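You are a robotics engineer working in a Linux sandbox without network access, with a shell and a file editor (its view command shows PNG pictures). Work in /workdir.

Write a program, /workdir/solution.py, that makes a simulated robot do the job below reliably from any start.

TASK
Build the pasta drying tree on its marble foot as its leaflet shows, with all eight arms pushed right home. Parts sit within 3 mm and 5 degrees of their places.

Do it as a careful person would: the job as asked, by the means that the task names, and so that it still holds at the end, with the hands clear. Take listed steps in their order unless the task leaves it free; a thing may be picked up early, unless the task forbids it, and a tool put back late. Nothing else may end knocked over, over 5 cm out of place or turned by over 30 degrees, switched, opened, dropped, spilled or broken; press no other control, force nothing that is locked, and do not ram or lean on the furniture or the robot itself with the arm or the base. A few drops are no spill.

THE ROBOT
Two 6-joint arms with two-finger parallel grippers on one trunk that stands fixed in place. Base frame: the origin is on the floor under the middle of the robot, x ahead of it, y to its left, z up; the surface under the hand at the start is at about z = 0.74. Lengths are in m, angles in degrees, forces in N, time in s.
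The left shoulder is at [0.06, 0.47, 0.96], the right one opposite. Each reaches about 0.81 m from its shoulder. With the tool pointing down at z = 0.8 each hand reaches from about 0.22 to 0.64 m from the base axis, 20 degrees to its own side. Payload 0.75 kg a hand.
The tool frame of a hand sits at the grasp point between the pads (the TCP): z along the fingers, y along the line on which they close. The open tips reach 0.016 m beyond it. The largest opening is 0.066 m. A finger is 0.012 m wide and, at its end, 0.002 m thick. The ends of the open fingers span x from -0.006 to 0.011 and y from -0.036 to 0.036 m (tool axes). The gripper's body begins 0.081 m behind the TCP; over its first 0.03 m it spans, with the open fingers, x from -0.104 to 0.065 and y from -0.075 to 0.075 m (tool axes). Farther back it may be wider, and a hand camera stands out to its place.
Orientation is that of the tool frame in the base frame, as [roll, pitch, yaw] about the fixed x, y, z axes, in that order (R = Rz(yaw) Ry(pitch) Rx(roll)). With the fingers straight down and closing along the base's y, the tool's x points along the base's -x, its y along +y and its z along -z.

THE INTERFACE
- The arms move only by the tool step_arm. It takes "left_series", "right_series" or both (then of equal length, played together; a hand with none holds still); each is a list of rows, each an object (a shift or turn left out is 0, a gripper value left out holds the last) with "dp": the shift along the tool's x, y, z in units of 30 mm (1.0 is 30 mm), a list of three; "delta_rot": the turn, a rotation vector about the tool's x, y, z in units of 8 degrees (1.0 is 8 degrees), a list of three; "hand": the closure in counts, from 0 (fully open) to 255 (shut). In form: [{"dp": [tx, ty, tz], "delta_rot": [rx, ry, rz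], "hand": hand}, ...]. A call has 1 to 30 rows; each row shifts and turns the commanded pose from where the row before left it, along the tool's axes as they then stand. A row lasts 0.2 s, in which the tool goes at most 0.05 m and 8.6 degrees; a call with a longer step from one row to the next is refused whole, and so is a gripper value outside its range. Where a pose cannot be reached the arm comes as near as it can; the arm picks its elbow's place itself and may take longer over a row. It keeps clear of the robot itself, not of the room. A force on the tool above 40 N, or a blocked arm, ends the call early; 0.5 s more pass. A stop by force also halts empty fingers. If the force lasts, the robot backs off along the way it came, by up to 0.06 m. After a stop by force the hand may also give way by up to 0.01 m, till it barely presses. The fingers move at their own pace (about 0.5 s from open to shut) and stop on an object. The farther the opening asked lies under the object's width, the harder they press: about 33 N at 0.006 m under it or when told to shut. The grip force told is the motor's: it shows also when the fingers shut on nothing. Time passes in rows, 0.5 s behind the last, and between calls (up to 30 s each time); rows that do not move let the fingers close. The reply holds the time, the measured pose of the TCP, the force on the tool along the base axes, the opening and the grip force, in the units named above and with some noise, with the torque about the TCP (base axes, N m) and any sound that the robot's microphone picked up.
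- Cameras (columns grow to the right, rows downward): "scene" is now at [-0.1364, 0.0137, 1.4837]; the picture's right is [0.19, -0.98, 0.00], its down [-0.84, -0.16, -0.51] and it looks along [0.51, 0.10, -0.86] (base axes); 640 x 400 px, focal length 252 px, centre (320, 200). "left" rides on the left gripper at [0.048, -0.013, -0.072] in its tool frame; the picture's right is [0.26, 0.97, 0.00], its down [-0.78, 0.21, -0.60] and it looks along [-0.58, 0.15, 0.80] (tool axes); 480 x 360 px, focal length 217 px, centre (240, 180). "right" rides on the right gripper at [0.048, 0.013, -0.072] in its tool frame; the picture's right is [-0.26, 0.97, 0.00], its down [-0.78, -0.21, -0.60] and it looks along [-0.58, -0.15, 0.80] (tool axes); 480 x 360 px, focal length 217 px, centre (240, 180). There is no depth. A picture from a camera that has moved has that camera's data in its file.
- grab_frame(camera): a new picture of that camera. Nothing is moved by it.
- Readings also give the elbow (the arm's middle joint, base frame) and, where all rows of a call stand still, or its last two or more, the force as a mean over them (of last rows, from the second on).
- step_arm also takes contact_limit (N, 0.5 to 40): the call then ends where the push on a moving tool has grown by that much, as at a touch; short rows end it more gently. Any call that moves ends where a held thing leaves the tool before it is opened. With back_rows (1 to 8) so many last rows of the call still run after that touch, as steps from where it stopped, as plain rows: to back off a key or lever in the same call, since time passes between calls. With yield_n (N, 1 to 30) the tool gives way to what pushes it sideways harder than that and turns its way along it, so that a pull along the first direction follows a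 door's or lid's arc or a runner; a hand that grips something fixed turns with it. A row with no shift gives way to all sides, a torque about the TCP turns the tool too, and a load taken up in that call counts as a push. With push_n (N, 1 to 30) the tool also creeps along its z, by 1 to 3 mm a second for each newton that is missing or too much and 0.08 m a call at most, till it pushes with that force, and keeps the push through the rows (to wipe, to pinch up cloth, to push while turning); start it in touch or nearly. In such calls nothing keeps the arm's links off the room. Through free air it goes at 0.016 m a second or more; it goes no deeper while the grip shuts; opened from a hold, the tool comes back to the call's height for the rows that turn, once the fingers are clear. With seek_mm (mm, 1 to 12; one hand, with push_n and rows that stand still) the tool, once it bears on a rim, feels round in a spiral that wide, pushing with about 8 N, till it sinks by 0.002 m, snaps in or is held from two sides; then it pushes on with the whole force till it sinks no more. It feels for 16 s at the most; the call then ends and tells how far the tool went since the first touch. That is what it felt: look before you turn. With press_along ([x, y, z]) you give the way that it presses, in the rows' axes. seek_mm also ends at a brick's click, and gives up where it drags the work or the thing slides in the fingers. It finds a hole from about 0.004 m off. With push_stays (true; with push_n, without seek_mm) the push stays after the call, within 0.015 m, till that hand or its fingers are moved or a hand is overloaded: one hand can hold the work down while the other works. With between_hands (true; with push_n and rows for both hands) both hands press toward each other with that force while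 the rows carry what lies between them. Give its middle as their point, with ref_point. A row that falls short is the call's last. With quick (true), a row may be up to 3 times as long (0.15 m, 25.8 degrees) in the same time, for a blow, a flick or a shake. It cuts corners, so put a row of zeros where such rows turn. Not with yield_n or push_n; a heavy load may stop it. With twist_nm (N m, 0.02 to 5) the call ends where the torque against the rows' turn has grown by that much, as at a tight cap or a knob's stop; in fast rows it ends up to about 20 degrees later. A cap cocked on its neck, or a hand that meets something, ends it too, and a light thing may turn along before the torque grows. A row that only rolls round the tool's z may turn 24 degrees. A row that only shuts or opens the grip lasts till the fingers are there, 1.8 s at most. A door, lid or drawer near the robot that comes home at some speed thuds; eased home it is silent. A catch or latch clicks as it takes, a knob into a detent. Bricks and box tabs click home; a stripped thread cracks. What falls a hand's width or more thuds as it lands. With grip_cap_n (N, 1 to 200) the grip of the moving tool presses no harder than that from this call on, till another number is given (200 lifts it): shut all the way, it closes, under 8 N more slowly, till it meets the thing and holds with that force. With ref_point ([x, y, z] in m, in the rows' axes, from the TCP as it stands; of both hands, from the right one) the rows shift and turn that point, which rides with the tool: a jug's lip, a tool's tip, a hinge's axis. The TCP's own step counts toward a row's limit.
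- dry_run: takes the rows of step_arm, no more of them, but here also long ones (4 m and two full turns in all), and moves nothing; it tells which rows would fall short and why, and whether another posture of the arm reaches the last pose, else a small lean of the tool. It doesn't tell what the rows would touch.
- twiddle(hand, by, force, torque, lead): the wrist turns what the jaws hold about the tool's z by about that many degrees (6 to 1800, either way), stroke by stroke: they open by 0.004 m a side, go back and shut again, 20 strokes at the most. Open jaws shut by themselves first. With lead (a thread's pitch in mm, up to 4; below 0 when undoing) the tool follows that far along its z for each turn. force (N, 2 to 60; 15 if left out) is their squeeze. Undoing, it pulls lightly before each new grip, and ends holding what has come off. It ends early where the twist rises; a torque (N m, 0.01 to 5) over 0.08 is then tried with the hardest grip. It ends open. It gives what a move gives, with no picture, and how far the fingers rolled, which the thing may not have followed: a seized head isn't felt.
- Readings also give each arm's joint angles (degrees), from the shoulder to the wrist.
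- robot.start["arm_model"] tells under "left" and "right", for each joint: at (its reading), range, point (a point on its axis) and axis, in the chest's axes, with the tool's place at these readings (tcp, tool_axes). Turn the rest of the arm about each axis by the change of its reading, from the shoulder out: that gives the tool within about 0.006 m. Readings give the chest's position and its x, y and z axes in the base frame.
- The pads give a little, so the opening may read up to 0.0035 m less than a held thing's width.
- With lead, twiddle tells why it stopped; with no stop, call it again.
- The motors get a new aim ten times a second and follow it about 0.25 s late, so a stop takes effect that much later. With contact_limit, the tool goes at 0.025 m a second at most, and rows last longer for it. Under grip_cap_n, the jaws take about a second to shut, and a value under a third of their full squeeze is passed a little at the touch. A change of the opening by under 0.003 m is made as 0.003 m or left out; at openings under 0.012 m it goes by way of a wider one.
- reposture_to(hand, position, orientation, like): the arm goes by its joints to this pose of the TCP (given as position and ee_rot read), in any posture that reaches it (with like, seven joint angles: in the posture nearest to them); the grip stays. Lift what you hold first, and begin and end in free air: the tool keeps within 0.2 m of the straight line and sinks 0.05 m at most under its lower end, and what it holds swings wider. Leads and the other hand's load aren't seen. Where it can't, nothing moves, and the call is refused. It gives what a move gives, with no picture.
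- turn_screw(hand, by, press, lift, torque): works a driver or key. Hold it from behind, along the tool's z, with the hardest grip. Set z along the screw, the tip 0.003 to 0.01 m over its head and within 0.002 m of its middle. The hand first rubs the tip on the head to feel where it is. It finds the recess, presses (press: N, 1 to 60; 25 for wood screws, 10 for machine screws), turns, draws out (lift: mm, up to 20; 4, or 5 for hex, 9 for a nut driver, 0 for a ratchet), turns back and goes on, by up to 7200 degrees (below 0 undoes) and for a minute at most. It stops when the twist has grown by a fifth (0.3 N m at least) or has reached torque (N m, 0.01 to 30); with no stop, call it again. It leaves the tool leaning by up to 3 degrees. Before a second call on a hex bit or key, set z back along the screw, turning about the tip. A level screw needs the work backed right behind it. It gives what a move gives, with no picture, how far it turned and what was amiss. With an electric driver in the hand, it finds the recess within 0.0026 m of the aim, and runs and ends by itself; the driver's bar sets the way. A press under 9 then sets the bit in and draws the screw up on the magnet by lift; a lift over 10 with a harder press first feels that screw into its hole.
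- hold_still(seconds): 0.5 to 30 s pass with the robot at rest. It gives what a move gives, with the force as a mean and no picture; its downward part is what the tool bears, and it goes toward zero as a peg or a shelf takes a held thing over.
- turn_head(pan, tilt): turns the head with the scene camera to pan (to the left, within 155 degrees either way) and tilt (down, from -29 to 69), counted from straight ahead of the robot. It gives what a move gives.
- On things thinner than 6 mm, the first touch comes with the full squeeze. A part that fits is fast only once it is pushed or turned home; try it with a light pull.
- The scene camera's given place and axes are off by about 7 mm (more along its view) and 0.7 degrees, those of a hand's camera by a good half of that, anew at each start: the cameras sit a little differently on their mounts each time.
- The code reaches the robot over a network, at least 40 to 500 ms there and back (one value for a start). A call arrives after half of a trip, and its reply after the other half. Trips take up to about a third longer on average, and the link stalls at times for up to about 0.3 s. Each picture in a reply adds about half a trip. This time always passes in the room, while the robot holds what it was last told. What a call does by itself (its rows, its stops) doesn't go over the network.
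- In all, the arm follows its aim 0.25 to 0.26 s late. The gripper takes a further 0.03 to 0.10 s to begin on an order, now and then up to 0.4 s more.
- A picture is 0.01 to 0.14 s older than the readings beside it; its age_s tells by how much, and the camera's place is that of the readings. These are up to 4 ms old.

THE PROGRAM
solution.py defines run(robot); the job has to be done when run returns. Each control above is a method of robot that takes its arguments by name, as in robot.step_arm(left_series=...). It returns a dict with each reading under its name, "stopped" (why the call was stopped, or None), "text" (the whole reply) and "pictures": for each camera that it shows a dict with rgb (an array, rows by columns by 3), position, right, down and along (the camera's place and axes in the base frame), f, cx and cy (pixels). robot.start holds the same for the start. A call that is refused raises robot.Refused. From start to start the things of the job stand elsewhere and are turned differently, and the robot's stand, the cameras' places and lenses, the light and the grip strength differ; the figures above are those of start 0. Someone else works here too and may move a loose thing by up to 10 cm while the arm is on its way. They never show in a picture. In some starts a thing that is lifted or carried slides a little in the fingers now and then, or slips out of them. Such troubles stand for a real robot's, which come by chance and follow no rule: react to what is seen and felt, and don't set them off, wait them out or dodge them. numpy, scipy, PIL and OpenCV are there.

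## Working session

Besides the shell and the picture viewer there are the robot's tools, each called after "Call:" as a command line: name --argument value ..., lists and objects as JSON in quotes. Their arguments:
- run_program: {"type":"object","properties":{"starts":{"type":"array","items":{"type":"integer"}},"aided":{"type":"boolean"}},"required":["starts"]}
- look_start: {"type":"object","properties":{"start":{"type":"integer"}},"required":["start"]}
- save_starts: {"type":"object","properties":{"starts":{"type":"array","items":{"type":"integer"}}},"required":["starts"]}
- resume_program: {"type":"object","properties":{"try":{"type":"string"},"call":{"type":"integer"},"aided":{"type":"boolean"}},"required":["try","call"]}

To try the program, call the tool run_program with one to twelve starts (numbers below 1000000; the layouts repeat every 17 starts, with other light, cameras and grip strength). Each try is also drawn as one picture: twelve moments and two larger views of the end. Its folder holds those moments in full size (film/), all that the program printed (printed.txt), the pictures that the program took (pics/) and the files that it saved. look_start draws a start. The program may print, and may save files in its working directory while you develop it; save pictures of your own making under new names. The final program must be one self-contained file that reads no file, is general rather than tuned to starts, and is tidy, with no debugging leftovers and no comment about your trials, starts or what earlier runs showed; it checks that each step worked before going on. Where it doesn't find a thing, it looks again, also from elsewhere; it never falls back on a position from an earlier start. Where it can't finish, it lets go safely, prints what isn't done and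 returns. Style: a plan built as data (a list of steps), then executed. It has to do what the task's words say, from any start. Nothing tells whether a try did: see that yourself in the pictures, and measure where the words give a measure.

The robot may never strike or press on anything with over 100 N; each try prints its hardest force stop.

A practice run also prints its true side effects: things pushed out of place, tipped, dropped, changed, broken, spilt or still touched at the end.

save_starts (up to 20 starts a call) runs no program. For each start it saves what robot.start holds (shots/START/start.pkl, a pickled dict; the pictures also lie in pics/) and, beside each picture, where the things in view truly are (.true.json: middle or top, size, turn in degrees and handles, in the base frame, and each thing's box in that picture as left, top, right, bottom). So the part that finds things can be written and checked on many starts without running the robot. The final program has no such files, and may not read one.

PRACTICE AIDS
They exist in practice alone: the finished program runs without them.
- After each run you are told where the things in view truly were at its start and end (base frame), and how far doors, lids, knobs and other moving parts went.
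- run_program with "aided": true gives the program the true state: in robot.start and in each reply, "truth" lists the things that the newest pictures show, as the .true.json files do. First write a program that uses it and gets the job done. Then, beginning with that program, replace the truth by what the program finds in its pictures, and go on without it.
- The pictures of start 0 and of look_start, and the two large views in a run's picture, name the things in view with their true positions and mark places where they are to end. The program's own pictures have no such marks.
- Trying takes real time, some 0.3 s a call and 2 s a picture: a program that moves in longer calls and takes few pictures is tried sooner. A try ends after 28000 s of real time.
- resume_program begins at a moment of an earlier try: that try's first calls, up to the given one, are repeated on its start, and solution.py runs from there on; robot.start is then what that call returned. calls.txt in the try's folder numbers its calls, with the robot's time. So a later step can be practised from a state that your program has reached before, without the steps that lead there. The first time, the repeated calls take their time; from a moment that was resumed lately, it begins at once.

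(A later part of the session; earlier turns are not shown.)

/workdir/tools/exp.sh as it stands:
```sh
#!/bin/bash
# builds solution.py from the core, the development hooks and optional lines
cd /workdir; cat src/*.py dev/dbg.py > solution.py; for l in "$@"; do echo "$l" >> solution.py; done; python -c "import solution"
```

```bash
cd /workdir; cat src/50_arm.py src/55_space.py src/60_cell.py
```

```text
# -------------------------------------------------------------------- arms

class Arm:
    """One arm. Poses are true ones: the known errors of its readings and its friction are made up for.

    Where a method takes tip, it is that frame, given in the tool's, which goes to the pose T.
    """

    WOBBLE = spread(0.5, 0.3)

    def __init__(self, cell, side):
        self.cell, self.robot, self.side = cell, cell.robot, side
        self.sign = 1 if side == "left" else -1
        self.shoulder = shift(0.06, 0.47 * self.sign, 0.96)
        self.parked = pointing([0.25, 0.5 * self.sign, 1.1], 0, 0)
        belief = cell.belief
        self.linkage = Linkage(belief, Node(belief, cell.room, self.shoulder, spread(8, 0.15)))
        self.tool = Node(belief, self.linkage, doubt=self.WOBBLE)
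        right, down = [0.256 * self.sign, 0.9667, 0], [-0.7756, 0.2055 * self.sign, -0.5968]
        mount = frame(spin(spin_of(np.c_[right, down, np.cross(right, down)])), [0.048, -0.013 * self.sign, -0.0725])
        self.camera = Camera(belief, self.tool, mount, spread(3.5, 0.3))
        self.aim = self.read = self.angles = self.width = None
        self.load = self.gripped = None  # what it holds, and at which width
        self.way, self.trim = np.zeros(6), np.zeros((2, 6))

    def take(self, reply):
        """Takes in the readings of a reply."""
        roll, pitch, yaw = reply[self.side + "_ee_rot"]
        read = frame(about_z(yaw) @ about_y(pitch) @ about_x(roll), reply[self.side + "_position"])
        if self.read is not None:
            moved = gap(read, self.read)
            keep = np.exp(-np.linalg.norm(moved[:3]) / 0.5 - np.linalg.norm(moved[3:]) / 2)
            P, states = self.cell.belief.P, self.tool.states
            P[states] *= keep
            P[:, states] *= keep
            self.tool.blur(self.WOBBLE * (1 - keep ** 2))
            self.linkage.blur(np.eye(6) * (0.1 * DEG) ** 2 * (1 - keep ** 2))
            self.tool.T = nudge(np.eye(4), keep * gap(self.tool.T, np.eye(4)))
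        self.read, self.width, self.angles = read, reply[self.side + "_grip_width"], reply[self.side + "_joint angles"]
        self.linkage.read = Linkage.solve(inverse(self.shoulder) @ read)

    @property
    def pose(self):
        return self.tool.world()

    def bearing(self, point):
        return heading(point - self.shoulder[:3, 3])

    def distance(self, points):
        return np.linalg.norm((points - self.shoulder[:3, 3])[..., :2], axis=-1)

    def joints_for(self, T):
        """The readings at which the tool truly is at T; None if it can't get there."""
        q = Linkage.solve(inverse(self.linkage.parent.world()) @ T @ inverse(self.tool.T))
        if q is None:
            return None
        q = q - self.linkage.errors
        return q if ((q > Linkage.LOW) & (q < Linkage.HIGH)).all() else None

    def strain(self, T):
        """How awkward a pose is: 0 well inside the joints' ranges, infinite out of reach."""
        q = self.joints_for(T)
        if q is None:
            return np.inf
        beyond = np.array([(65 - q[2]) / 14, (q[2] - 145) / 7, (abs(q[3]) - 90) / 30, (30 - q[4]) / 7,
                           (q[4] - 105) / 5, (abs(q[5]) - 135) / 12]).clip(0)
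        return beyond @ beyond + (abs(q[3]) + abs(q[5])) / 250 if beyond.max() < 2.5 else np.inf

    def lag(self, q, way):
        """How far each joint rests from its command, under gravity, after moving this way."""
        load = np.sin(q[1] * DEG + 0.2) + 0.6 * np.sin((q[1] + q[2]) * DEG)
        lean = Linkage.links(q)[2][:3, 2] @ level(q[0])
        sag = np.array([0, 0.05 + 1.05 * load + 0.2 * lean, 0.45, -0.4 * np.sin(q[3] * DEG), 0.15 * lean, 0])
        friction = np.array([0.11, 0.5 + 0.5 * load, 0.32, 0.15, 0.2, 0.2])
        return sag - way * friction + (self.trim[0] * (1 + way) + self.trim[1] * (1 - way)) / 2

    def command(self, q, way=np.zeros(6)):
        """The pose to command for these readings; with no way given, the joints neither push nor creep."""
        return self.shoulder @ Linkage.links(q - self.lag(q, way))[2]

    def commands(self, path):
        """The commands that lead the joints through a list of readings."""
        aims, last, self.way = [], self.linkage.read, np.zeros(6)
        for q in path:
            moves = abs(q - last) > 0.03
            self.way, last = np.where(moves, np.sign(q - last), self.way), np.where(moves, q, last)
            aims.append(self.command(q, self.way))
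        return aims

    def send(self, aims):
        """Commands these poses, a row each."""
        rows = []
        for aim in aims:
            step = gap(aim, self.aim)
            count = int(max(np.linalg.norm(step[:3]) / 0.045, np.linalg.norm(step[3:]) / (8 * DEG))) + 1
            for _ in range(count):
                axes = self.aim[:3, :3].T
                self.aim = nudge(self.aim, step / count)
                rows.append({"dp": (axes @ step[:3] / count / 0.03).tolist(),
                             "delta_rot": (axes @ step[3:] / count / (8 * DEG)).tolist()})
        for k in range(0, len(rows), 30):
            self.play(rows[k:k + 30])

    def play(self, rows):
        reply = self.cell.take(self.robot.step_arm(**{self.side + "_series": rows}))
        stopped = reply["stopped"] or "commanded pose is now" in reply["text"]
        if stopped:
            self.reset(self.command(self.linkage.read))
        self.cell.feel()
        if stopped:
            raise Trouble(f"the {self.side} arm was stopped")

    def reset(self, T):
        """Commands a pose outright, so that the commanded pose is known again."""
        R = T[:3, :3]
        angles = [heading([R[2, 2], R[2, 1]]), -np.arcsin(R[2, 0]) / DEG, heading(R[:, 0])]
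        try:
            reply = self.robot.reposture_to(hand=self.side, position=T[:3, 3].tolist(), orientation=angles,
                                            like=self.angles)
        except self.robot.Refused:
            self.aim = self.read
        else:
            self.cell.take(reply)
            self.aim = self.read if reply["stopped"] else T

    def line(self, start, T, pace, tip):
        """Joint readings along the straight way from start to T, pace apart."""
        step = gap(T, start)
        count = int(max(np.linalg.norm(step[:3]), np.linalg.norm(step[3:]) * 0.2) / pace) + 1
        path = [self.joints_for(nudge(start, step * (k + 1) / count) @ inverse(tip)) for k in range(count)]
        if any(q is None for q in path):
            raise Trouble(f"the {self.side} arm can't reach a pose")
        return path

    def follow(self, path):
        aims = self.commands(path)
        self.send(aims + [aims[-1]] * 2 + [self.command(path[-1])])

    def glide(self, T, pace=0.012, tip=np.eye(4)):
        self.follow(self.line(self.pose @ tip, T, pace, tip))

    def push(self, poses, tip):
        """Moves the command on through these poses, wherever the tip is held up, and keeps the force."""
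        aims = self.commands([q for a, b in zip(poses, poses[1:]) for q in self.line(a, b, 2.5 * MM, tip)])
        self.send(aims + [aims[-1]])

    def relax(self):
        self.send([self.command(self.linkage.read)])

    def miss(self, T, tip=np.eye(4)):
        step = gap(T, self.pose @ tip)
        return max(np.linalg.norm(step[:3]), np.linalg.norm(step[3:]) * 0.08)

    def settle(self, T, tip=np.eye(4), within=1.2 * MM):
        """Homes in on T through free air, learning the joints' friction on the way."""
        for _ in range(4):
            if self.miss(T, tip) < within:
                return
            path = self.line(self.pose @ tip, T, 0.01, tip)
            self.follow(path)
            off = (self.linkage.read - path[-1]) * abs(self.way)
            self.trim[(self.way < 0).astype(int), np.arange(6)] += np.clip(0.35 * off, -0.2, 0.2)

    def grip(self, width):
        if abs(width - self.width) > 3 * MM:
            self.play([{"hand": int(np.clip(255 * (1 - width / 0.066), 0, 255))}, {}])


# -------------------------------------------------------------- free space

class Space:
    """The room that an arm has between the other things.

    With width given, it is judged for the hand alone at that opening; else as it is, with its load, which may
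    have slid down by sag.
    """

    def __init__(self, cell, arm, width=None, without=(), extra=(), sag=0.0):
        self.arm, self.table = arm, cell.table
        load = [part for part in cell.known() if part.rides_on(arm.tool)]
        hulls = hand_hulls(width or arm.width)
        hulls += [np.vstack([hull, hull - sag * arm.pose[2, :3]])
                  for part in load for hull in part.hulls(inverse(arm.pose)) if width is None]
        self.planes, self.skin = [ConvexHull(hull).equations for hull in hulls], skin(hulls, 0.01)
        self.skin = np.vstack([self.skin, *hulls[:2]])
        other = cell.other(arm)
        forearm = np.linspace(*self.forearm(other, other.linkage.read)[:2], 10)
        self.points = np.vstack([carry(other.pose, skin(hand_hulls(other.width), 0.02)), *extra,
                                 *(forearm + corner for corner in cuboid(*[(-25, 25)] * 3)),
                                 *(carry(part.world(), part.skin) for part in cell.known([*load, *without]))])

    @staticmethod
    def forearm(arm, q):
        """The elbow, the wrist and the tool's pose at these readings."""
        _, points, T = Linkage.links(q + arm.linkage.errors)
        base = arm.linkage.parent.world()
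        return *carry(base, points[2:4]), base @ T @ arm.tool.T

    def room(self, q):
        """The least distance to anything. That to the table top and the rack counts threefold: it is known best."""
        if q is None:
            return -np.inf
        elbow, wrist, T = self.forearm(self.arm, q)
        below, beside = self.table.clearance(carry(T, self.skin))
        forearm = min(from_segment(self.points, elbow, wrist).min(), *self.table.clearance(np.linspace(elbow, wrist, 6)))
        local = carry(inverse(T), self.points)
        local = local[((local > self.skin.min(0) - 0.04) & (local < self.skin.max(0) + 0.04)).all(1)]
        near = [(local @ planes[:, :3].T + planes[:, 3]).max(1).min(initial=0.04) for planes in self.planes]
        return min(3 * below, beside, forearm - 0.045, *near)

    def access(self, T):
        """The least room on the hand's straight way in to T, and above it."""
        poses = [shift(UP * LIFT) @ T, *(T @ shift(0, 0, -back) for back in (0, 0.025, 0.05, APPROACH))]
        return min(self.room(self.arm.joints_for(pose)) for pose in poses)

    def passage(self, a, b):
        """Readings on the way from a to b, the joints moving evenly."""
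        distance = np.linalg.norm(self.forearm(self.arm, a)[2][:3, 3] - self.forearm(self.arm, b)[2][:3, 3])
        return np.linspace(a, b, int(max(abs(b - a).max() / 5, distance / 0.03)) + 2)[1:]

    def route(self, T, margin):
        """Readings that lead to T with room to spare, by way of other poses where need be; None if none do."""
        arm = self.arm
        poses = [T, arm.parked]
        for end in (arm.pose, T):
            axes = about_z(arm.bearing(end[:3, 3]))
            poses += [end @ shift(0, 0, -out) for out in (0.05, 0.12)]
            poses += [shift(axes @ way) @ end for way in
                      ((0, 0, 0.04), (0, 0, 0.1), (0, 0, 0.2), (-0.1, 0, 0.02), (-0.08, 0, 0.15), (-0.15, 0, 0.28),
                       (-0.04, 0.08, 0.03), (-0.04, -0.08, 0.03), (-0.18, 0, 0.05), (-0.2, 0, 0.2))]
        nodes = [arm.linkage.read, *map(arm.joints_for, poses)]
        if nodes[1] is None:
            return None
        ends = [(arm.pose[:3, 3], self.room(nodes[0])), (T[:3, 3], self.room(nodes[1]))]

        def clear(q):
            at = self.forearm(arm, q)[2][:3, 3]
            wanted = (min(room - 3 * MM, room / 2) + 10 * margin * np.linalg.norm(at - end) for end, room in ends)
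            return self.room(q) > min(margin, *wanted)

        nodes = np.array(nodes[:2] + [q for q in nodes[2:] if q is not None and clear(q)])
        lengths = np.linalg.norm((nodes[:, None] - nodes) * [1, 1, 1, 0.4, 0.5, 0.3], axis=2) + 5
        checked = set()
        while True:
            cost, before = dijkstra(lengths, indices=1, return_predecessors=True)
            if np.isinf(cost[0]):
                return None
            legs = [(0, before[0])]
            while legs[-1][1] != 1:
                legs.append((legs[-1][1], before[legs[-1][1]]))
            for a, b in legs:
                if (a, b) not in checked and not all(map(clear, self.passage(nodes[a], nodes[b]))):
                    lengths[a, b] = lengths[b, a] = np.inf
                    break
                checked.add((a, b))
            else:
                return [q for a, b in legs for q in (*self.passage(nodes[a], nodes[b]), nodes[b])]


# --------------------------------------------------------------- work cell

MISSES = 4  # after so many tries at its fit, a part is put down and gripped anew


class Cell(Sight):
    """Moves the hands through free air, and looks with them and the head."""

    def __init__(self, robot):
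        super().__init__()
        self.robot, self.foot = robot, self.parts["foot"]
        self.left, self.right = self.arms = Arm(self, "left"), Arm(self, "right")
        self.head = Camera(self.belief)
        self.take(robot.start)

    def other(self, arm):
        return self.right if arm is self.left else self.left

    def take(self, reply):
        for arm in self.arms:
            arm.take(reply)
        return reply

    def feel(self):
        """Checks that the hands still have what they gripped. A part that slips may be caught by its tenon."""
        for arm in self.arms:
            part = arm.load
            if part is None or abs(arm.width - arm.gripped) < 4 * MM:
                continue
            if part.host is None and 0.012 < arm.width < 0.02 < arm.gripped:
                part.T = part.T @ shift(0, 0, part.kind.grip[0] * MM - part.shape.height - TENON)
                part.misses, arm.gripped = MISSES, arm.width
            else:
                arm.load = None
                (part.reseat if part.host else part.lose)()
                arm.grip(part.opening)
            raise Trouble(f"the {part.name} slipped in the {arm.side} hand")

    def travel(self, arm, T):
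        if arm.miss(T) < 0.01:
            return
        for sag, margin in ((0.025, 0.02), (0, 0.02), (0, 0.006))[arm.load is None:]:
            path = Space(self, arm, sag=sag).route(T, margin)
            if path:
                return arm.follow(path)
        raise Trouble(f"the {arm.side} arm finds no clear way")

    def park(self, arm):
        if not (arm.load and arm.load.host):
            self.travel(arm, arm.parked)

    def picture(self, arm):
        """A picture from this hand, with both hands' fingers masked."""
        view = View(self.robot.grab_frame(camera=arm.side)["pictures"][arm.side], arm.camera)
        for each in self.arms:
            T = inverse(arm.camera.world()) @ each.pose
            view.free &= ~view.cover([carry(T, side) for hull in FINGER_HULLS
                                      for side in both_fingers(hull, each.width)], 2)
        return view

    def overview(self):
        """A picture from the head, with the arms out of its way."""
        if self.head.parent is None:
            self.robot.turn_head(pan=0, tilt=50)
        for arm in self.arms if self.table else ():
            self.park(arm)
        picture = self.robot.grab_frame(camera="scene")["pictures"]["scene"]
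        if self.head.parent is None:
            axes = spin(spin_of(np.c_[picture["right"], picture["down"], picture["along"]]))
            self.head.place(self.room, frame(axes, picture["position"]), spread(10, 0.8))
        return View(picture, self.head)

    def calibrate(self, arm):
        """Finds how the hand's camera sits, from the open fingers in its picture."""
        view = self.picture(arm)
        view.free[:] = True
        T, G = self.belief.relative(arm.tool, arm.camera)
        points, _, normals = view.edges(finger_shape(arm.width, FINGER_EDGES[:3]), T)
        dark = cv2.GaussianBlur((view.rgb.max(2) < 90).astype(np.float32), (0, 0), 1.5)
        shifts = np.mgrid[-12:13, -12:13, -12:13].reshape(3, -1).T * MM
        pixels = view.pixels(points[::2] + shifts[:, None])
        contrast = abs(view.sample(dark, pixels + 2.5 * normals[::2]) - view.sample(dark, pixels - 2.5 * normals[::2]))
        start = shift(shifts[contrast.mean(1).argmax()]) @ T
        fit = view.fit(finger_shape(arm.width), start, T, G @ self.belief.P @ G.T + spread(0.1, 0.01))
        if fit.share > 0.7:
            self.belief.learn(arm.tool, arm.camera, fit.T, fit.information, fit.pull)
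        return fit.share > 0.7

    def peer(self, arm, point, side=0, height=0.19):
        """A picture of a point from the hand, at this height over it and turned to this side where it can be."""
        options = []
        for rise, turn, tilt in product((0, 0.1, 0.2), (0, -30, 30, -60, 60), (0, 15, -15, 30, 45)):
            T = pointing([0, 0, 0], arm.bearing(point) + side + turn, tilt)
            eye, ray = carry(T, arm.camera.T[:3, 3]), T[:3, :3] @ about_y(-20)[:, 2]
            distance = (height + rise + eye[2]) / -ray[2]
            T[:3, 3] = point - distance * ray - eye
            options.append((arm.strain(T) + 25 * distance + abs(turn) / 20, T))
        space = Space(self, arm)
        for cost, T in sorted(options, key=lambda option: option[0]):
            if cost < np.inf and space.room(arm.joints_for(T)) > 0.025:
                self.travel(arm, T)
                return self.picture(arm)
        return None

    def scan(self, view, wanted=None):
        """Brings the loose parts in a picture up to date, and looks for the lost ones."""
        for part in self.loose():
            if self.shown(view, part) > 0.5:
                part.absences = 0 if self.track(view, part) else part.absences + self.in_plain_view(view, part, 0.42)
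                if part.absences > 1 or part.absences and self.vanished(view, part):
                    self.mislay(part)
        for part in self.parts.values():
            if part.parent is None and not part.is_arm and not self.find(view, part) and part is wanted:
                self.find(view, part, tumbled=True)
        self.find_arms(view)

    def whereabouts(self, part, overview):
        """Where to look for a lost part: where it last was, where the head sees its colour, and then everywhere."""
        if part.at[2] > 0:
            yield np.r_[part.at[:2], TABLE]
        for T in self.candidates(overview or self.overview(), part, part.at[2] > 0):
            yield T[:3, 3]
        for y in np.linspace(self.table.left - 0.12, self.table.right + 0.12, 5):
            for x in (self.table.front + 0.07, min(self.table.backs) - 0.1):
                yield np.array([x, y, TABLE])

    def seek(self, part, overview=None):
        """Looks round the table until a lost part is found; of the arms, any one will do."""
        lost = len(self.known())
        for k, point in enumerate(self.whereabouts(part, overview)):
            arm = min(self.arms, key=lambda each: each.distance(point) + (each.load is not None))
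            self.park(self.other(arm))
            view = self.peer(arm, point, (0, 25, -25)[k % 3])
            if view:
                self.scan(view, part)
            if part.parent is not None or part.is_arm and len(self.known()) > lost:
                return
        raise Trouble(f"the {part.name} is not to be found")

    def mislay(self, part):
        """Gives up the place of a part and of what is on it; the loose arms go together."""
        for each in self.known():
            if part in (each, *each.below()) or part.is_arm and each.is_arm and each.parent is part.parent is self.room:
                if each is not part:
                    each.lose()
        part.lose()
        for arm in self.arms:
            if arm.load and arm.load.parent is None:
                arm.load = None

    def confirm(self, arm, part, view=None):
        """Measures a part from where the hand is, and raises if it or its neighbours aren't as they were taken to be."""
        view = view or self.picture(arm)
        if not self.track(view, part):
            self.doubt(arm, part, view)
        if part.host:
            self.track(view, part.host)
        elif self.reconsider(view, part) > 15:
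            raise Trouble(f"the {part.name} is turned another way")
        for other in self.loose():
            if other is not part and not other.is_arm and self.vanished(view, other):
                self.mislay(other)
                self.scan(view, other)
                raise Trouble(f"the {other.name} is no longer where it was")

    def doubt(self, arm, part, view):
        """Deals with a part that was not seen in its place: a loose one is looked for, a fitted one looked at again."""
        for side in (35, -35) if part.host else ():
            view = self.peer(arm, part.at, side, 0.1) or view
            if self.track(view, part):
                break
        else:
            self.mislay(part)
            self.scan(view, part)
        raise Trouble(f"the {part.name} was not seen where it should be")
```

```bash
cd /workdir; cat src/70_hands.py
```

```text
# ---------------------------------------------------------------- handling

Choice = namedtuple("Choice", "cost twin grasp destination")


class Handler(Cell):
    """Picks parts up, puts them down and fits them."""

    def choose(self, arm, part, destinations, extra=()):
        """The best grasp that has room both where the part is and at one of the destinations; None if none has."""
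        space = Space(self, arm, part.opening, [part], extra)
        best, starts = Choice(np.inf, None, None, None), []
        for (roll, twin), (drawback, grasp) in product(part.twins(), part.grasps()):
            T, rear = part.world() @ twin @ grasp, carry(inverse(grasp @ arm.camera.T), UP * HALF_ARM)
            blind = 4 * ramp(abs(rear[1] / rear[2]), 0.65, 0.85) * part.is_arm  # its rear end tells how far it slides
            starts.append(Choice(roll + drawback + blind + arm.strain(T), twin, grasp, T))
        for cost, twin, grasp, T in sorted(starts, key=lambda choice: choice.cost):
            if cost >= best.cost:
                break
            cost += self.squeeze(space, T)
            ends = [(cost + arm.strain(there @ grasp), there) for there in destinations if cost < best.cost]
            for total, there in sorted(ends, key=lambda end: end[0])[:6]:
                if total < best.cost:
                    total += self.squeeze(space, there @ grasp)
                    best = min(best, Choice(total, twin, grasp, there), key=lambda choice: choice.cost)
        return best if best.cost < np.inf else None

    @staticmethod
    def squeeze(space, T):
        """The drawback of how little room the hand has at T."""
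        room = space.access(T)
        return 5 * ramp(room, 0.014, 0) if room > 2 * MM else np.inf

    def grasp(self, arm, part, grasp, looks=(APPROACH, 0.04)):
        """Shuts the fingers on a part, looking at it from these distances on the way in."""
        def goal(back):
            return part.world() @ grasp @ shift(0, 0, -back)

        self.park(self.other(arm))
        arm.grip(part.opening)
        self.travel(arm, goal(looks[0]))
        for back in (*looks[1:], 0.027):
            self.confirm(arm, part)
            arm.settle(goal(back), within=1.2 * MM if back < 0.03 else 4 * MM)
        arm.glide(goal(0), 0.007)
        arm.grip(0)
        if not -5 * MM < arm.width - part.width < 3.5 * MM:
            arm.grip(part.opening)
            arm.glide(arm.pose @ shift(0, 0, -APPROACH))
            raise Trouble(f"the {arm.side} hand missed the {part.name}")
        part.hand_over(arm.tool)
        part.blur(part.in_pads([1, 2, 1], [3, 1.5, 3]))
        between_pads = np.diag(np.array([0, 2.5 / MM, 0, 1 / DEG, 0, 1 / DEG]) ** 2)
        self.belief.learn(part, arm.tool, inverse(grasp), between_pads)
        arm.load, arm.gripped, part.slack = part, arm.width, spread(0, 0)

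    def pick(self, arm, part, choice):
        part.T = part.T @ choice.twin
        self.grasp(arm, part, choice.grasp)
        part.origin = part.world()
        arm.glide(shift(UP * LIFT) @ arm.pose, 0.007)

    def check_load(self, arm, view):
        """Measures how the held part now lies in the fingers, in which it may have slid and swung."""
        part = arm.load
        if not part.is_arm:
            part.blur(part.in_pads([0.3, 0.1, 0.3], [0.1, 0.4, 0.1]))
        for sinking in ((0,), (-8, 8, 16)):
            poses = [inverse(arm.camera.T) @ PAD @ frame(about_y(swing), (0, 0, sunk * MM)) @ inverse(PAD) @ part.T
                     @ shift(0, 0, slide * MM)
                     for sunk, swing, slide in product(sinking, range(-25, 26, 5), range(-44, 21, 4))]
            if self.track(view, part, part.in_pads([12, 0.5, 12], [1, 10, 1]), poses):
                return True
        return False

    def let_go(self, arm):
        """Opens the fingers, leaving the part where it is, and draws the hand back."""
        part = arm.load
        arm.relax()
        arm.load, clear = None, arm.pose @ shift(0, 0, -0.055)
        if part.host:
            clear = shift(part.world()[:3, 2] * 0.035 * part.is_arm) @ clear
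            part.reseat()
        else:
            part.hand_over(self.room)
            T = part.T
            if slope_of(T) < 12:
                part.T, part.slack = frame(about_z(heading(T[:3, 0])), [*T[:2, 3], TABLE]), ON_TABLE
                part.blur(ON_TABLE / 9)
            else:
                part.slack = TUMBLED
                part.blur(TUMBLED / 4)
        arm.grip(part.opening)
        arm.glide(clear, 0.01)

    def set_down(self, arm, T):
        """Puts the held part on the table at T."""
        part = arm.load
        self.travel(arm, shift(UP * 0.035) @ T @ inverse(part.T))
        self.check_load(arm, self.picture(arm))
        arm.settle(shift(UP * 0.008) @ T, part.T, 2 * MM)
        arm.push([part.world(), shift(UP * -3 * MM) @ T], part.T)
        self.let_go(arm)
        self.confirm(arm, part)

    def take_aim(self, arm, host):
        """Measures the held part and the tree in one picture."""
        view = self.picture(arm)
        if not self.check_load(arm, view):
            arm.load.misses += 1
            raise Trouble(f"the {arm.load.name} is not to be seen in the {arm.side} hand")
        for part in host.below():
            self.track(view, part, None if part is self.foot else spread(0, 0))
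        if not self.track(view, host) and host is not self.other(arm).load:
            self.doubt(arm, host, view)

    def show_tip(self, arm, hub, goal):
        """Holds the tip of an arm over the hub, where the other hand's camera can measure it.

        Level with the hole, the fingers hide most of it from both cameras.
        """
        part, holder = arm.load, self.other(arm)
        backdrop = self.picture(holder)
        self.check_load(holder, backdrop)
        hub.rejoin()
        self.take_aim(arm, hub)
        part.blur(part.in_pads([0.7, 0.1, 0.7], [0.1, 0.7, 0.1]))
        for out in (-6 * MM, -24 * MM):
            arm.settle(goal(out, 0.034), part.tip, 3 * MM)
            T = inverse(holder.camera.world()) @ part.world()
            poses = [T @ shift(0, 0, slide * MM) for slide in range(-15, 36, 5)]
            if self.track(self.picture(holder).against(backdrop), part, part.axial(12, 0), poses):
                break
        arm.glide(goal(0.012, 0.025), tip=part.tip)

    def enter(self, arm, host, seat):
        """Lines the held part up with a seat of host, by sight, and brings it home there."""
        part = arm.load

        def goal(out, above=0.0):
            return shift(UP * above) @ host.world() @ seat @ shift(0, 0, part.depth + out) @ part.end

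        self.travel(arm, goal(0.03, 0.075 * part.is_arm) @ inverse(part.tip))
        if part.is_arm:
            self.show_tip(arm, host, goal)
        else:
            self.take_aim(arm, host)
        for _ in range(3):
            arm.settle(goal(8 * MM), part.tip, 2 * MM)
            self.take_aim(arm, host)
            if arm.miss(goal(8 * MM), part.tip) < 3.5 * MM:
                break
        aside = shift(level(137 * part.misses) * min(part.misses, 3) * 0.8 * MM)
        arm.settle(goal(3.5 * MM) @ aside, part.tip, MM)
        part.host, part.seat = host, seat
        self.press(arm, aside)

    def drive(self, arm, aside, lead):
        """Pushes the held part along its fit in stages, stirring it where it sticks, until it is felt to stop.

        The arm is soft, so it presses the harder the greater the lead of its command.
        """
        part = arm.load
        seat, goal = part.host.world() @ part.seat, part.world() @ part.end

        def out():
            return part.offset()[2, 3]

        for aim in (part.depth - 6 * MM, part.depth - 12 * MM, -4 * MM, -8 * MM, -12 * MM):
            if aim < out() - 2 * MM:
                start, goal = goal, seat @ shift(0, 0, aim) @ part.end @ aside
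                arm.push([start, goal], part.tip)
                if out() > aim + 3 * MM and abs(out()) > 1.5 * MM:
                    yielded = (inverse(goal) @ part.world() @ part.end)[:2, 3].clip(-1.5 * MM, 1.5 * MM)
                    middle = goal @ shift(*-yielded, MM)
                    arm.push([goal, *(middle @ shift(level(45 * k) * (1 + k / 8) * MM) for k in range(17)), goal], part.tip)
                if out() > aim + lead:
                    return

    def press(self, arm, aside=np.eye(4)):
        """Brings the held part home by feel and sees that it is there; else draws it out again."""
        part = arm.load
        for lead, within in ((3 * MM, 2.5 * MM), (8 * MM, 5 * MM)):
            self.drive(arm, aside, lead)
            part.blur(part.axial(1, 0) + part.in_pads([0.3, 0.1, 0.3], [0.1, 0.4, 0.1]))
            if part.offset()[2, 3] > part.depth - 2.5 * MM:
                break
            view = self.picture(arm)
            self.check_load(arm, view)
            self.track(view, part.host)
            T = part.offset()
            if slope_of(T) > 7 or np.linalg.norm((T @ part.end)[:2, 3]) > (8 if part.is_arm else 5) * MM:
                break
            if -5 * MM < T[2, 3] < within:
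                return
        back = part.depth + 8 * MM - part.offset()[2, 3]
        part.host, part.misses = None, part.misses + 1
        arm.relax()
        arm.glide(part.world() @ shift(0, 0, back), 0.004, part.T)
        raise Trouble(f"the {part.name} does not go into its fit")

    def proud(self, arm, part):
        """How far a fitted part is seen to stand out of its seat."""
        part.blur(part.in_seat([0.2, 0.2, 3], 0.3))
        view = self.picture(arm)
        self.track(view, part.host)
        if not self.track(view, part):
            self.doubt(arm, part, view)
        return part.offset()[2, 3]
```

```bash
cd /workdir; cat src/75_build.py src/80_plan.py
```

```text
# ---------------------------------------------------------------- building

SPAN = 0.16  # the radius that the fitted arms sweep


class Builder(Handler):
    """The steps of the job. The left hand stacks, turns and holds the tree; the right one fits the arms."""

    def __init__(self, robot):
        super().__init__(robot)
        self.workplace = None

    def survey(self):
        """Calibrates the cameras, finds the table and all parts, and chooses where to build."""
        for arm in self.arms if self.table is None else ():
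            for y in (0.3, 0.2, 0.38):
                arm.reset(pointing([0.3, y * arm.sign, 1.06], 0, 0))
                arm.grip(0.066)
                if self.calibrate(arm):
                    break
            arm.reset(arm.parked)
        view = self.overview()
        self.table = self.table or Table(view)
        for part in self.parts.values():
            while part.parent is None:
                self.seek(part, view)
        if self.track(view, self.foot):
            self.table = Table(view)
        arms = [part.world() for part in self.parts.values() if part.is_arm]
        axis = np.linalg.svd([T[:3, 2] for T in arms])[2][0]
        self.table.rack = frame(about_z(heading(axis)), [*np.mean(arms, axis=0)[:2, 3], TABLE])
        self.workplace = self.best_workplace()

    def small_parts(self):
        return [part for part in self.loose() if part is not self.foot and not part.is_arm]

    def best_workplace(self):
        """Where both hands reach the tree well and its arms can swing round; the foot's own place if that will do."""
        spots = np.vstack([self.foot.at, self.table.spots(0.01, 0.09)])
        rack = from_segment(spots, *carry(self.table.rack, [[0, -0.125, 0], [0, 0.125, 0]]))
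        faults = np.array([self.left.distance(spots) - 0.6, self.right.distance(spots) - 0.71, 0.21 - rack,
                           spots[:, 0] + SPAN + 0.02 - min(self.table.backs), 0.085 - self.table.inset(spots)])
        drag = np.linalg.norm(spots - self.foot.at, axis=1)
        crowd = sum(ramp(np.linalg.norm(spots - part.at, axis=1), 0.2, 0.12) for part in self.small_parts())
        return spots[(20 * faults.clip(0).sum(0) + drag + 0.1 * (drag > 0) + 0.08 * crowd).argmin()]

    def canopy(self):
        """Points all over the room that the tree and its lower arms will take."""
        rings = [(0.03, z) for z in np.arange(0, 0.3, 0.02)] + [(r, 0.18) for r in np.arange(SPAN, 0.03, -0.02)]
        return np.array([self.workplace + level(a) * r + UP * z for r, z in rings for a in range(0, 360, 8)])

    def in_the_way(self):
        """The small parts that the foot would run into, or that could not be taken from under the arms."""
        for part in self.small_parts():
            lane = from_segment(part.at, self.foot.at, self.workplace)
            if lane < min(0.095 + part.shape.radius, np.linalg.norm(part.at - self.foot.at) - 2 * MM):
                yield part
            elif part.name not in ("column", "dark hub") and np.linalg.norm(part.at - self.workplace) < 0.26:
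                choice = self.choose(self.left, part, [part.world()], [self.canopy()])
                if choice is None or choice.cost > 5:
                    yield part

    def berths(self, part):
        """Free spots on the table, away from the tree, the best first."""
        spots = self.table.spots(0.02, 0.09 if part.is_arm else 0.05)
        arm = self.right if part.is_arm else self.left
        others = np.vstack([carry(other.world(), other.skin[::3]) for other in self.known([part])])
        room = np.linalg.norm(spots[:, None, :2] - others[:, :2], axis=2).min(1) - HALF_ARM * part.is_arm
        room = np.minimum(room, from_segment(spots, self.foot.at, self.workplace) - 0.075)
        faults = np.array([0.08 - room, 0.23 - np.linalg.norm(spots - self.workplace, axis=1),
                           abs(arm.distance(spots) - 0.42) - 0.12, spots[:, 0] + 0.12 - min(self.table.backs)])
        cost = 10 * faults.clip(0).sum(0) + 0.3 * np.linalg.norm(spots - part.at, axis=1)
        chosen = []
        for k in np.argsort(cost):
            if room[k] > 0.045 and len(chosen) < 3 and all(np.linalg.norm(spots[k] - spot) > 0.05 for spot in chosen):
                chosen.append(spots[k])
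        return chosen

    def resting_poses(self, part):
        """Lists of poses to put a part down in: standing, else lying across the left hand's way."""
        spots = self.berths(part)
        if not part.is_arm:
            for spot in spots:
                yield [frame(about_z(yaw), spot) for yaw in range(0, 360, 30)]
        for spot in spots:
            turns = range(0, 180, 30) if part.is_arm else (-90, 90)
            yield [frame(about_z(self.left.bearing(spot) + turn) @ about_y(90) @ about_z(face),
                         spot + UP * max(part.width / 2, 11 * MM))
                   for turn in turns for face in ((0,) if part.is_arm else range(0, 360, 90))]

    def move_aside(self, part):
        """Moves a loose part to a free spot, with whichever hand can."""
        for destinations in self.resting_poses(part):
            choices = [(self.choose(arm, part, destinations), arm) for arm in self.arms]
            choices = [(choice, arm) for choice, arm in choices if choice]
            if choices:
                choice, arm = min(choices, key=lambda entry: entry[0].cost + 5 * (entry[1].load is not None))
                self.empty(arm)
                self.pick(arm, part, choice)
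                self.set_down(arm, choice.destination)
                return True
        return False

    def empty(self, arm, but=None):
        """Frees a hand: of the tree where it is, of a loose part at a free spot."""
        part = arm.load
        if part is None or part is but:
            return
        if part.host or part is self.foot:
            return self.let_go(arm)
        space = Space(self, arm, part.opening)
        places = [*self.resting_poses(part), [part.origin]]
        if part.is_arm:
            places.insert(0, [part.origin @ shift(0, 0, slide * MM) for slide in (0, -10, 10, -20, 20)])
        for destinations in places:
            cost, T = self.easiest(arm, space, destinations)
            if cost < np.inf:
                return self.set_down(arm, T)
        raise Trouble(f"there is no place to put the {part.name} down")

    def easiest(self, arm, space, destinations):
        """The cost of the best of these poses for the held part, and that pose."""
        tools = [T @ inverse(arm.load.T) for T in destinations]
        costs = [arm.strain(T) + self.squeeze(space, T) for T in tools]
        return min(costs), destinations[int(np.argmin(costs))]

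    def fetch(self, arm, part, destinations):
        """Picks up a loose part so that it can be brought to one of the destinations."""
        choice = self.choose(arm, part, destinations)
        if choice is None:
            self.confirm(arm, part, self.peer(arm, part.at, height=0.12))
            choice = self.choose(arm, part, destinations)
        if choice:
            return self.pick(arm, part, choice)
        near = sorted((other for other in self.loose() if other is not self.foot and (other is part or not other.is_arm)),
                      key=lambda other: np.linalg.norm(other.at - part.at))
        if not any(self.move_aside(other) for other in near if np.linalg.norm(other.at - part.at) < 0.2):
            self.mislay(part)
        raise Trouble(f"the {part.name} could not be taken as it lay")

    def make_room(self):
        for part in self.parts.values():
            if part.parent is None and not part.is_arm:
                self.seek(part)
        for arm in self.arms:
            self.empty(arm, self.foot)
        for part in list(self.in_the_way()):
            if not self.move_aside(part):
                self.workplace = self.best_workplace()

    def bring_foot(self):
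        """Slides the foot, which is too heavy to lift, to the workplace by its tenon."""
        foot = self.foot
        for arm in self.arms:
            self.empty(arm)
        if foot.parent is None:
            self.seek(foot)
        if np.linalg.norm(foot.at - self.workplace) > 0.012:
            self.workplace = self.best_workplace()
            self.make_room()
        if np.linalg.norm(foot.at - self.workplace) > 0.012:
            ends = [frame(about_z(turn) @ foot.world()[:3, :3], self.workplace) for turn in (0, -20, 20)]
            choices = [(self.choose(arm, foot, ends), arm) for arm in self.arms]
            choice, arm = min(choices, key=lambda entry: entry[0].cost if entry[0] else np.inf)
            if choice is None:
                raise Trouble("neither hand can slide the foot")
            self.grasp(arm, foot, choice.grasp)
            for _ in range(3):
                if np.linalg.norm(foot.at - self.workplace) > 0.007:
                    lead = unit(self.workplace - foot.at) * 5 * MM
                    arm.glide(shift(lead) @ choice.destination, 0.006, foot.T)
            self.let_go(arm)
            self.park(self.right)
        for side in (20, -20):
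            self.park(self.right)
            self.confirm(self.left, foot, self.peer(self.left, foot.at + UP * 0.03, side, 0.06))

    def fit(self, arm, part, host, seats):
        """Fits a part at one of these seats of host, lets go, and sees that it is home."""
        self.empty(arm, part)
        if part.host is None:
            if part.misses >= MISSES:
                self.empty(arm)
                part.misses = 0
            if part.parent is None:
                self.seek(part)
            destinations = [host.world() @ seat for seat in seats]
            if arm.load is None:
                self.fetch(arm, part, destinations)
            cost, T = self.easiest(arm, Space(self, arm, part.opening), destinations)
            if cost == np.inf:
                self.empty(arm)
                raise Trouble(f"the {part.name} lay awkwardly in the hand")
            self.enter(arm, host, next(seat for seat, there in zip(seats, destinations) if there is T))
        else:
            if arm.load is None:
                choice = self.choose(arm, part, [part.world()])
                if choice is None:
                    raise Trouble(f"the {part.name} is out of the hand's reach")
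                self.grasp(arm, part, choice.grasp)
            self.press(arm)
        self.let_go(arm)
        if self.proud(arm, part) > (2.2 + 1.5 * part.presses) * MM:
            part.presses += 1
            raise Trouble(f"the {part.name} is not quite home")
        part.home = True

    def stack(self, name, host_name):
        part, host = self.parts[name], self.parts[host_name]
        self.empty(self.right)
        self.park(self.right)
        self.fit(self.left, part, host, host.top_seats())

    def turn(self, hub, degrees):
        """Turns the whole tree by the held hub, upright over its foot; slowly, since rattling works the arms loose."""
        foot, below = self.foot, hub.below()
        drift = (self.workplace - foot.at).clip(-4 * MM, 4 * MM) * (abs(degrees) > 30)
        at = foot.at + drift + UP * (sum(part.shape.height for part in below) - 1.5 * MM)
        try:
            self.left.glide(frame(about_z(heading(hub.world()[:3, 0]) + degrees), at), 0.004, hub.T)
        finally:
            if hub.parent is self.left.tool and abs(degrees) > 6:
                hub.blur(hub.axial(0, 4))
                for part in below[1:]:
                    part.reseat()
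                foot.T = foot.T @ frame(about_z(heading(hub.offset()[:3, 0])))
                foot.blur(spread([4, 4, 0], [0, 0, 5]))
                hub.rejoin()

    def stroke(self, hub, degrees):
        """Takes the hub anew by two flats without holes, and turns it clockwise by this much into the holding pose."""
        side = self.left.bearing(self.foot.at) - 45 + degrees - heading(hub.world()[:3, 0])

        def grasp(tilt):
            return pointing(UP * 0.028, side, tilt) @ inverse(PAD)

        tilt = min((30, 35, 40, 45), key=lambda tilt: abs(tilt - 40) / 10 + sum(
            self.left.strain(hub.world() @ frame(about_z(turn)) @ grasp(tilt)) for turn in (0, -degrees)))
        self.grasp(self.left, hub, grasp(tilt), looks=(0.055,))
        if abs(degrees) > 6:
            self.turn(hub, -degrees - 2 * PLAY)
            self.turn(hub, PLAY)
        self.check_load(self.left, self.picture(self.left))

    def fitted_arms(self, hub):
        return [part for part in self.parts.values() if part.is_arm and part.host is hub]

    def to_turn(self, hub, seat):
        """How far the tree must turn clockwise for this hole to face the right hand."""
        return wrap(heading((hub.world() @ seat)[:3, 2]) - self.left.bearing(self.foot.at) + 90 - 160) + 160

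    def present(self, hub):
        """Turns and holds the tree with a hole that wants an arm toward the right hand; gives its seat and its arm."""
        for _ in range(5):
            holes = [(seat, next((part for part in self.fitted_arms(hub) if np.allclose(part.seat, seat)), None))
                     for seat in hub.hole_seats()]
            seat, part = min((hole for hole in holes if not (hole[1] and hole[1].home)),
                             key=lambda hole: self.to_turn(hub, hole[0]))
            if self.left.load is hub and self.to_turn(hub, seat) < 18:
                return seat, part
            if self.right.load and self.right.load.host:
                self.let_go(self.right)
            self.empty(self.left)
            degrees = self.to_turn(hub, seat)
            self.stroke(hub, degrees if degrees < 112 else (degrees - 22) % 90 + 22)
        raise Trouble(f"no hole of the {hub.name} comes round")

    def fit_arm(self, hub_name, _):
        hub = self.parts[hub_name]
        seat, part = self.present(hub)
        part = part or self.right.load
        if part is None:
            spare = [part for part in self.parts.values() if part.is_arm and part.host is None]
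            if not any(part.parent for part in spare):
                self.seek(spare[0])
            part = min((part for part in spare if part.parent), key=lambda part: self.right.distance(part.at))
        self.fit(self.right, part, hub, [seat])

    def square_up(self, hub_name):
        """Turning leaves every tenon at one end of its play; turning back and forth shares that out."""
        hub = self.parts[hub_name]
        self.park(self.right)
        if self.left.load is not hub:
            self.stroke(hub, wrap(self.to_turn(hub, hub.hole_seats()[0]) - 25, 90) + 25)
        joints = len(hub.below())
        self.turn(hub, PLAY * (2 * joints - 3))
        self.turn(hub, -PLAY * (joints - 2))
        self.let_go(self.left)
        self.confirm(self.left, hub)

    def withdraw(self):
        """Frees both hands and takes them clear, as far as that can be done."""
        for arm in self.arms:
            for action in (self.empty, self.park):
                try:
                    action(arm)
                except Trouble as trouble:
                    print(trouble)


# -------------------------------------------------------------------- plan

Step = namedtuple("Step", "words action arguments")


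def tier(hub):
    return [*(Step(f"push arm {n} of 4 home in the {hub}", Builder.fit_arm, (hub, n)) for n in range(1, 5)),
            Step(f"square up the tree under the {hub}", Builder.square_up, (hub,))]


PLAN = [
    Step("find the parts", Builder.survey, ()),
    Step("make room for the tree", Builder.make_room, ()),
    Step("bring the foot within reach", Builder.bring_foot, ()),
    Step("put the column on the foot", Builder.stack, ("column", "foot")),
    Step("put the dark hub on the column", Builder.stack, ("dark hub", "column")),
    *tier("dark hub"),
    Step("put the spacer on the dark hub", Builder.stack, ("spacer", "dark hub")),
    Step("put the teal hub on the spacer", Builder.stack, ("teal hub", "spacer")),
    *tier("teal hub"),
    Step("put the finial on the teal hub", Builder.stack, ("finial", "teal hub")),
]
TRIES = 10


def holds(builder, step):
    """Whether what a finished step achieved is still so."""
    if step.action is Builder.bring_foot:
        in_place = np.linalg.norm(builder.foot.at - builder.workplace) < 0.04
        return builder.foot.parent is not None and (in_place or builder.parts["column"].home)
    if step.action is Builder.stack:
        return builder.parts[step.arguments[0]].home
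    if step.action is Builder.fit_arm:
        return sum(part.home for part in builder.fitted_arms(builder.parts[step.arguments[0]])) >= step.arguments[1]
    return True


def run(robot):
    builder, finished, failures = Builder(robot), set(), Counter()
    while True:
        open_steps = [step for step in PLAN if step not in finished or not holds(builder, step)]
        if not open_steps or failures[open_steps[0]] >= TRIES:
            break
        step = open_steps[0]
        try:
            step.action(builder, *step.arguments)
            finished.add(step)
            print("done:", step.words)
        except Trouble as trouble:
            failures[step] += 1
            print(f"trouble ({step.words}): {trouble}")
    builder.withdraw()
    for step in open_steps:
        print("not done:", step.words)
```

```bash
cd /workdir; tools/exp.sh "MAXFAIL=20"; ls runs | tail -3; cat tools/ins.py | head -40; cat tools/before.sh
```

```text
023_start7
023_start8
023_start9
import sys,re,glob,numpy as np
np.set_printoptions(precision=1,suppress=True)
def nums(s): return np.array([float(x) for x in re.findall(r'-?\d+\.?\d*',s)])
for d in sorted(glob.glob('/workdir/runs/%s*'%sys.argv[1])):
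    L=open(d+'/log.txt').read().split('\n'); out=[]; first=True; tips=[]; cal=[l.split('True')[-1] for l in L if 'calibrate' in l]; seq=''; last=None; cam=None; P=[]
    for l in L:
        if ' pic ' in l: cam=l.split()[-1]
        if cam=='left' and 'track arm' in l: tips.append(re.findall(r'(\d\.\d\d)/',l)[-1][1:] if ' OK ' in l else 'no')
        if ('push right' in l or 'rock right' in l) and l.rstrip()[-1]==']' and 'off' in l:
            o=nums(l.split('off')[-1]); seq+=('r' if 'rock' in l else '')+('%.0f'%o[2] if 'rock' not in l else '')+' '
        if 'PRESSED arm' in l: P.append(nums(l.split('[')[-1])); out.append(seq.replace(' r ','r').strip()); seq=''
        if 'arm' in l and 'does not go' in l: out.append(seq.replace(' r ','r').strip()+' X'); seq=''
    print(d[-11:],cal,'\n   ',' | '.join(out),'\n    tips',' '.join(tips),'pressed',np.mean(P,0) if P else '')
#!/bin/bash
# before.sh run pattern lines
f=/workdir/runs/$1/log.txt
for n in $(grep -n "$2" $f | cut -d: -f1); do echo "---- $1"; sed -n "$((n-$3)),${n}p" $f | grep -v "settle" | sed 's/dq10.*off/off/; s/  */ /g' | cut -c1-150; done
```

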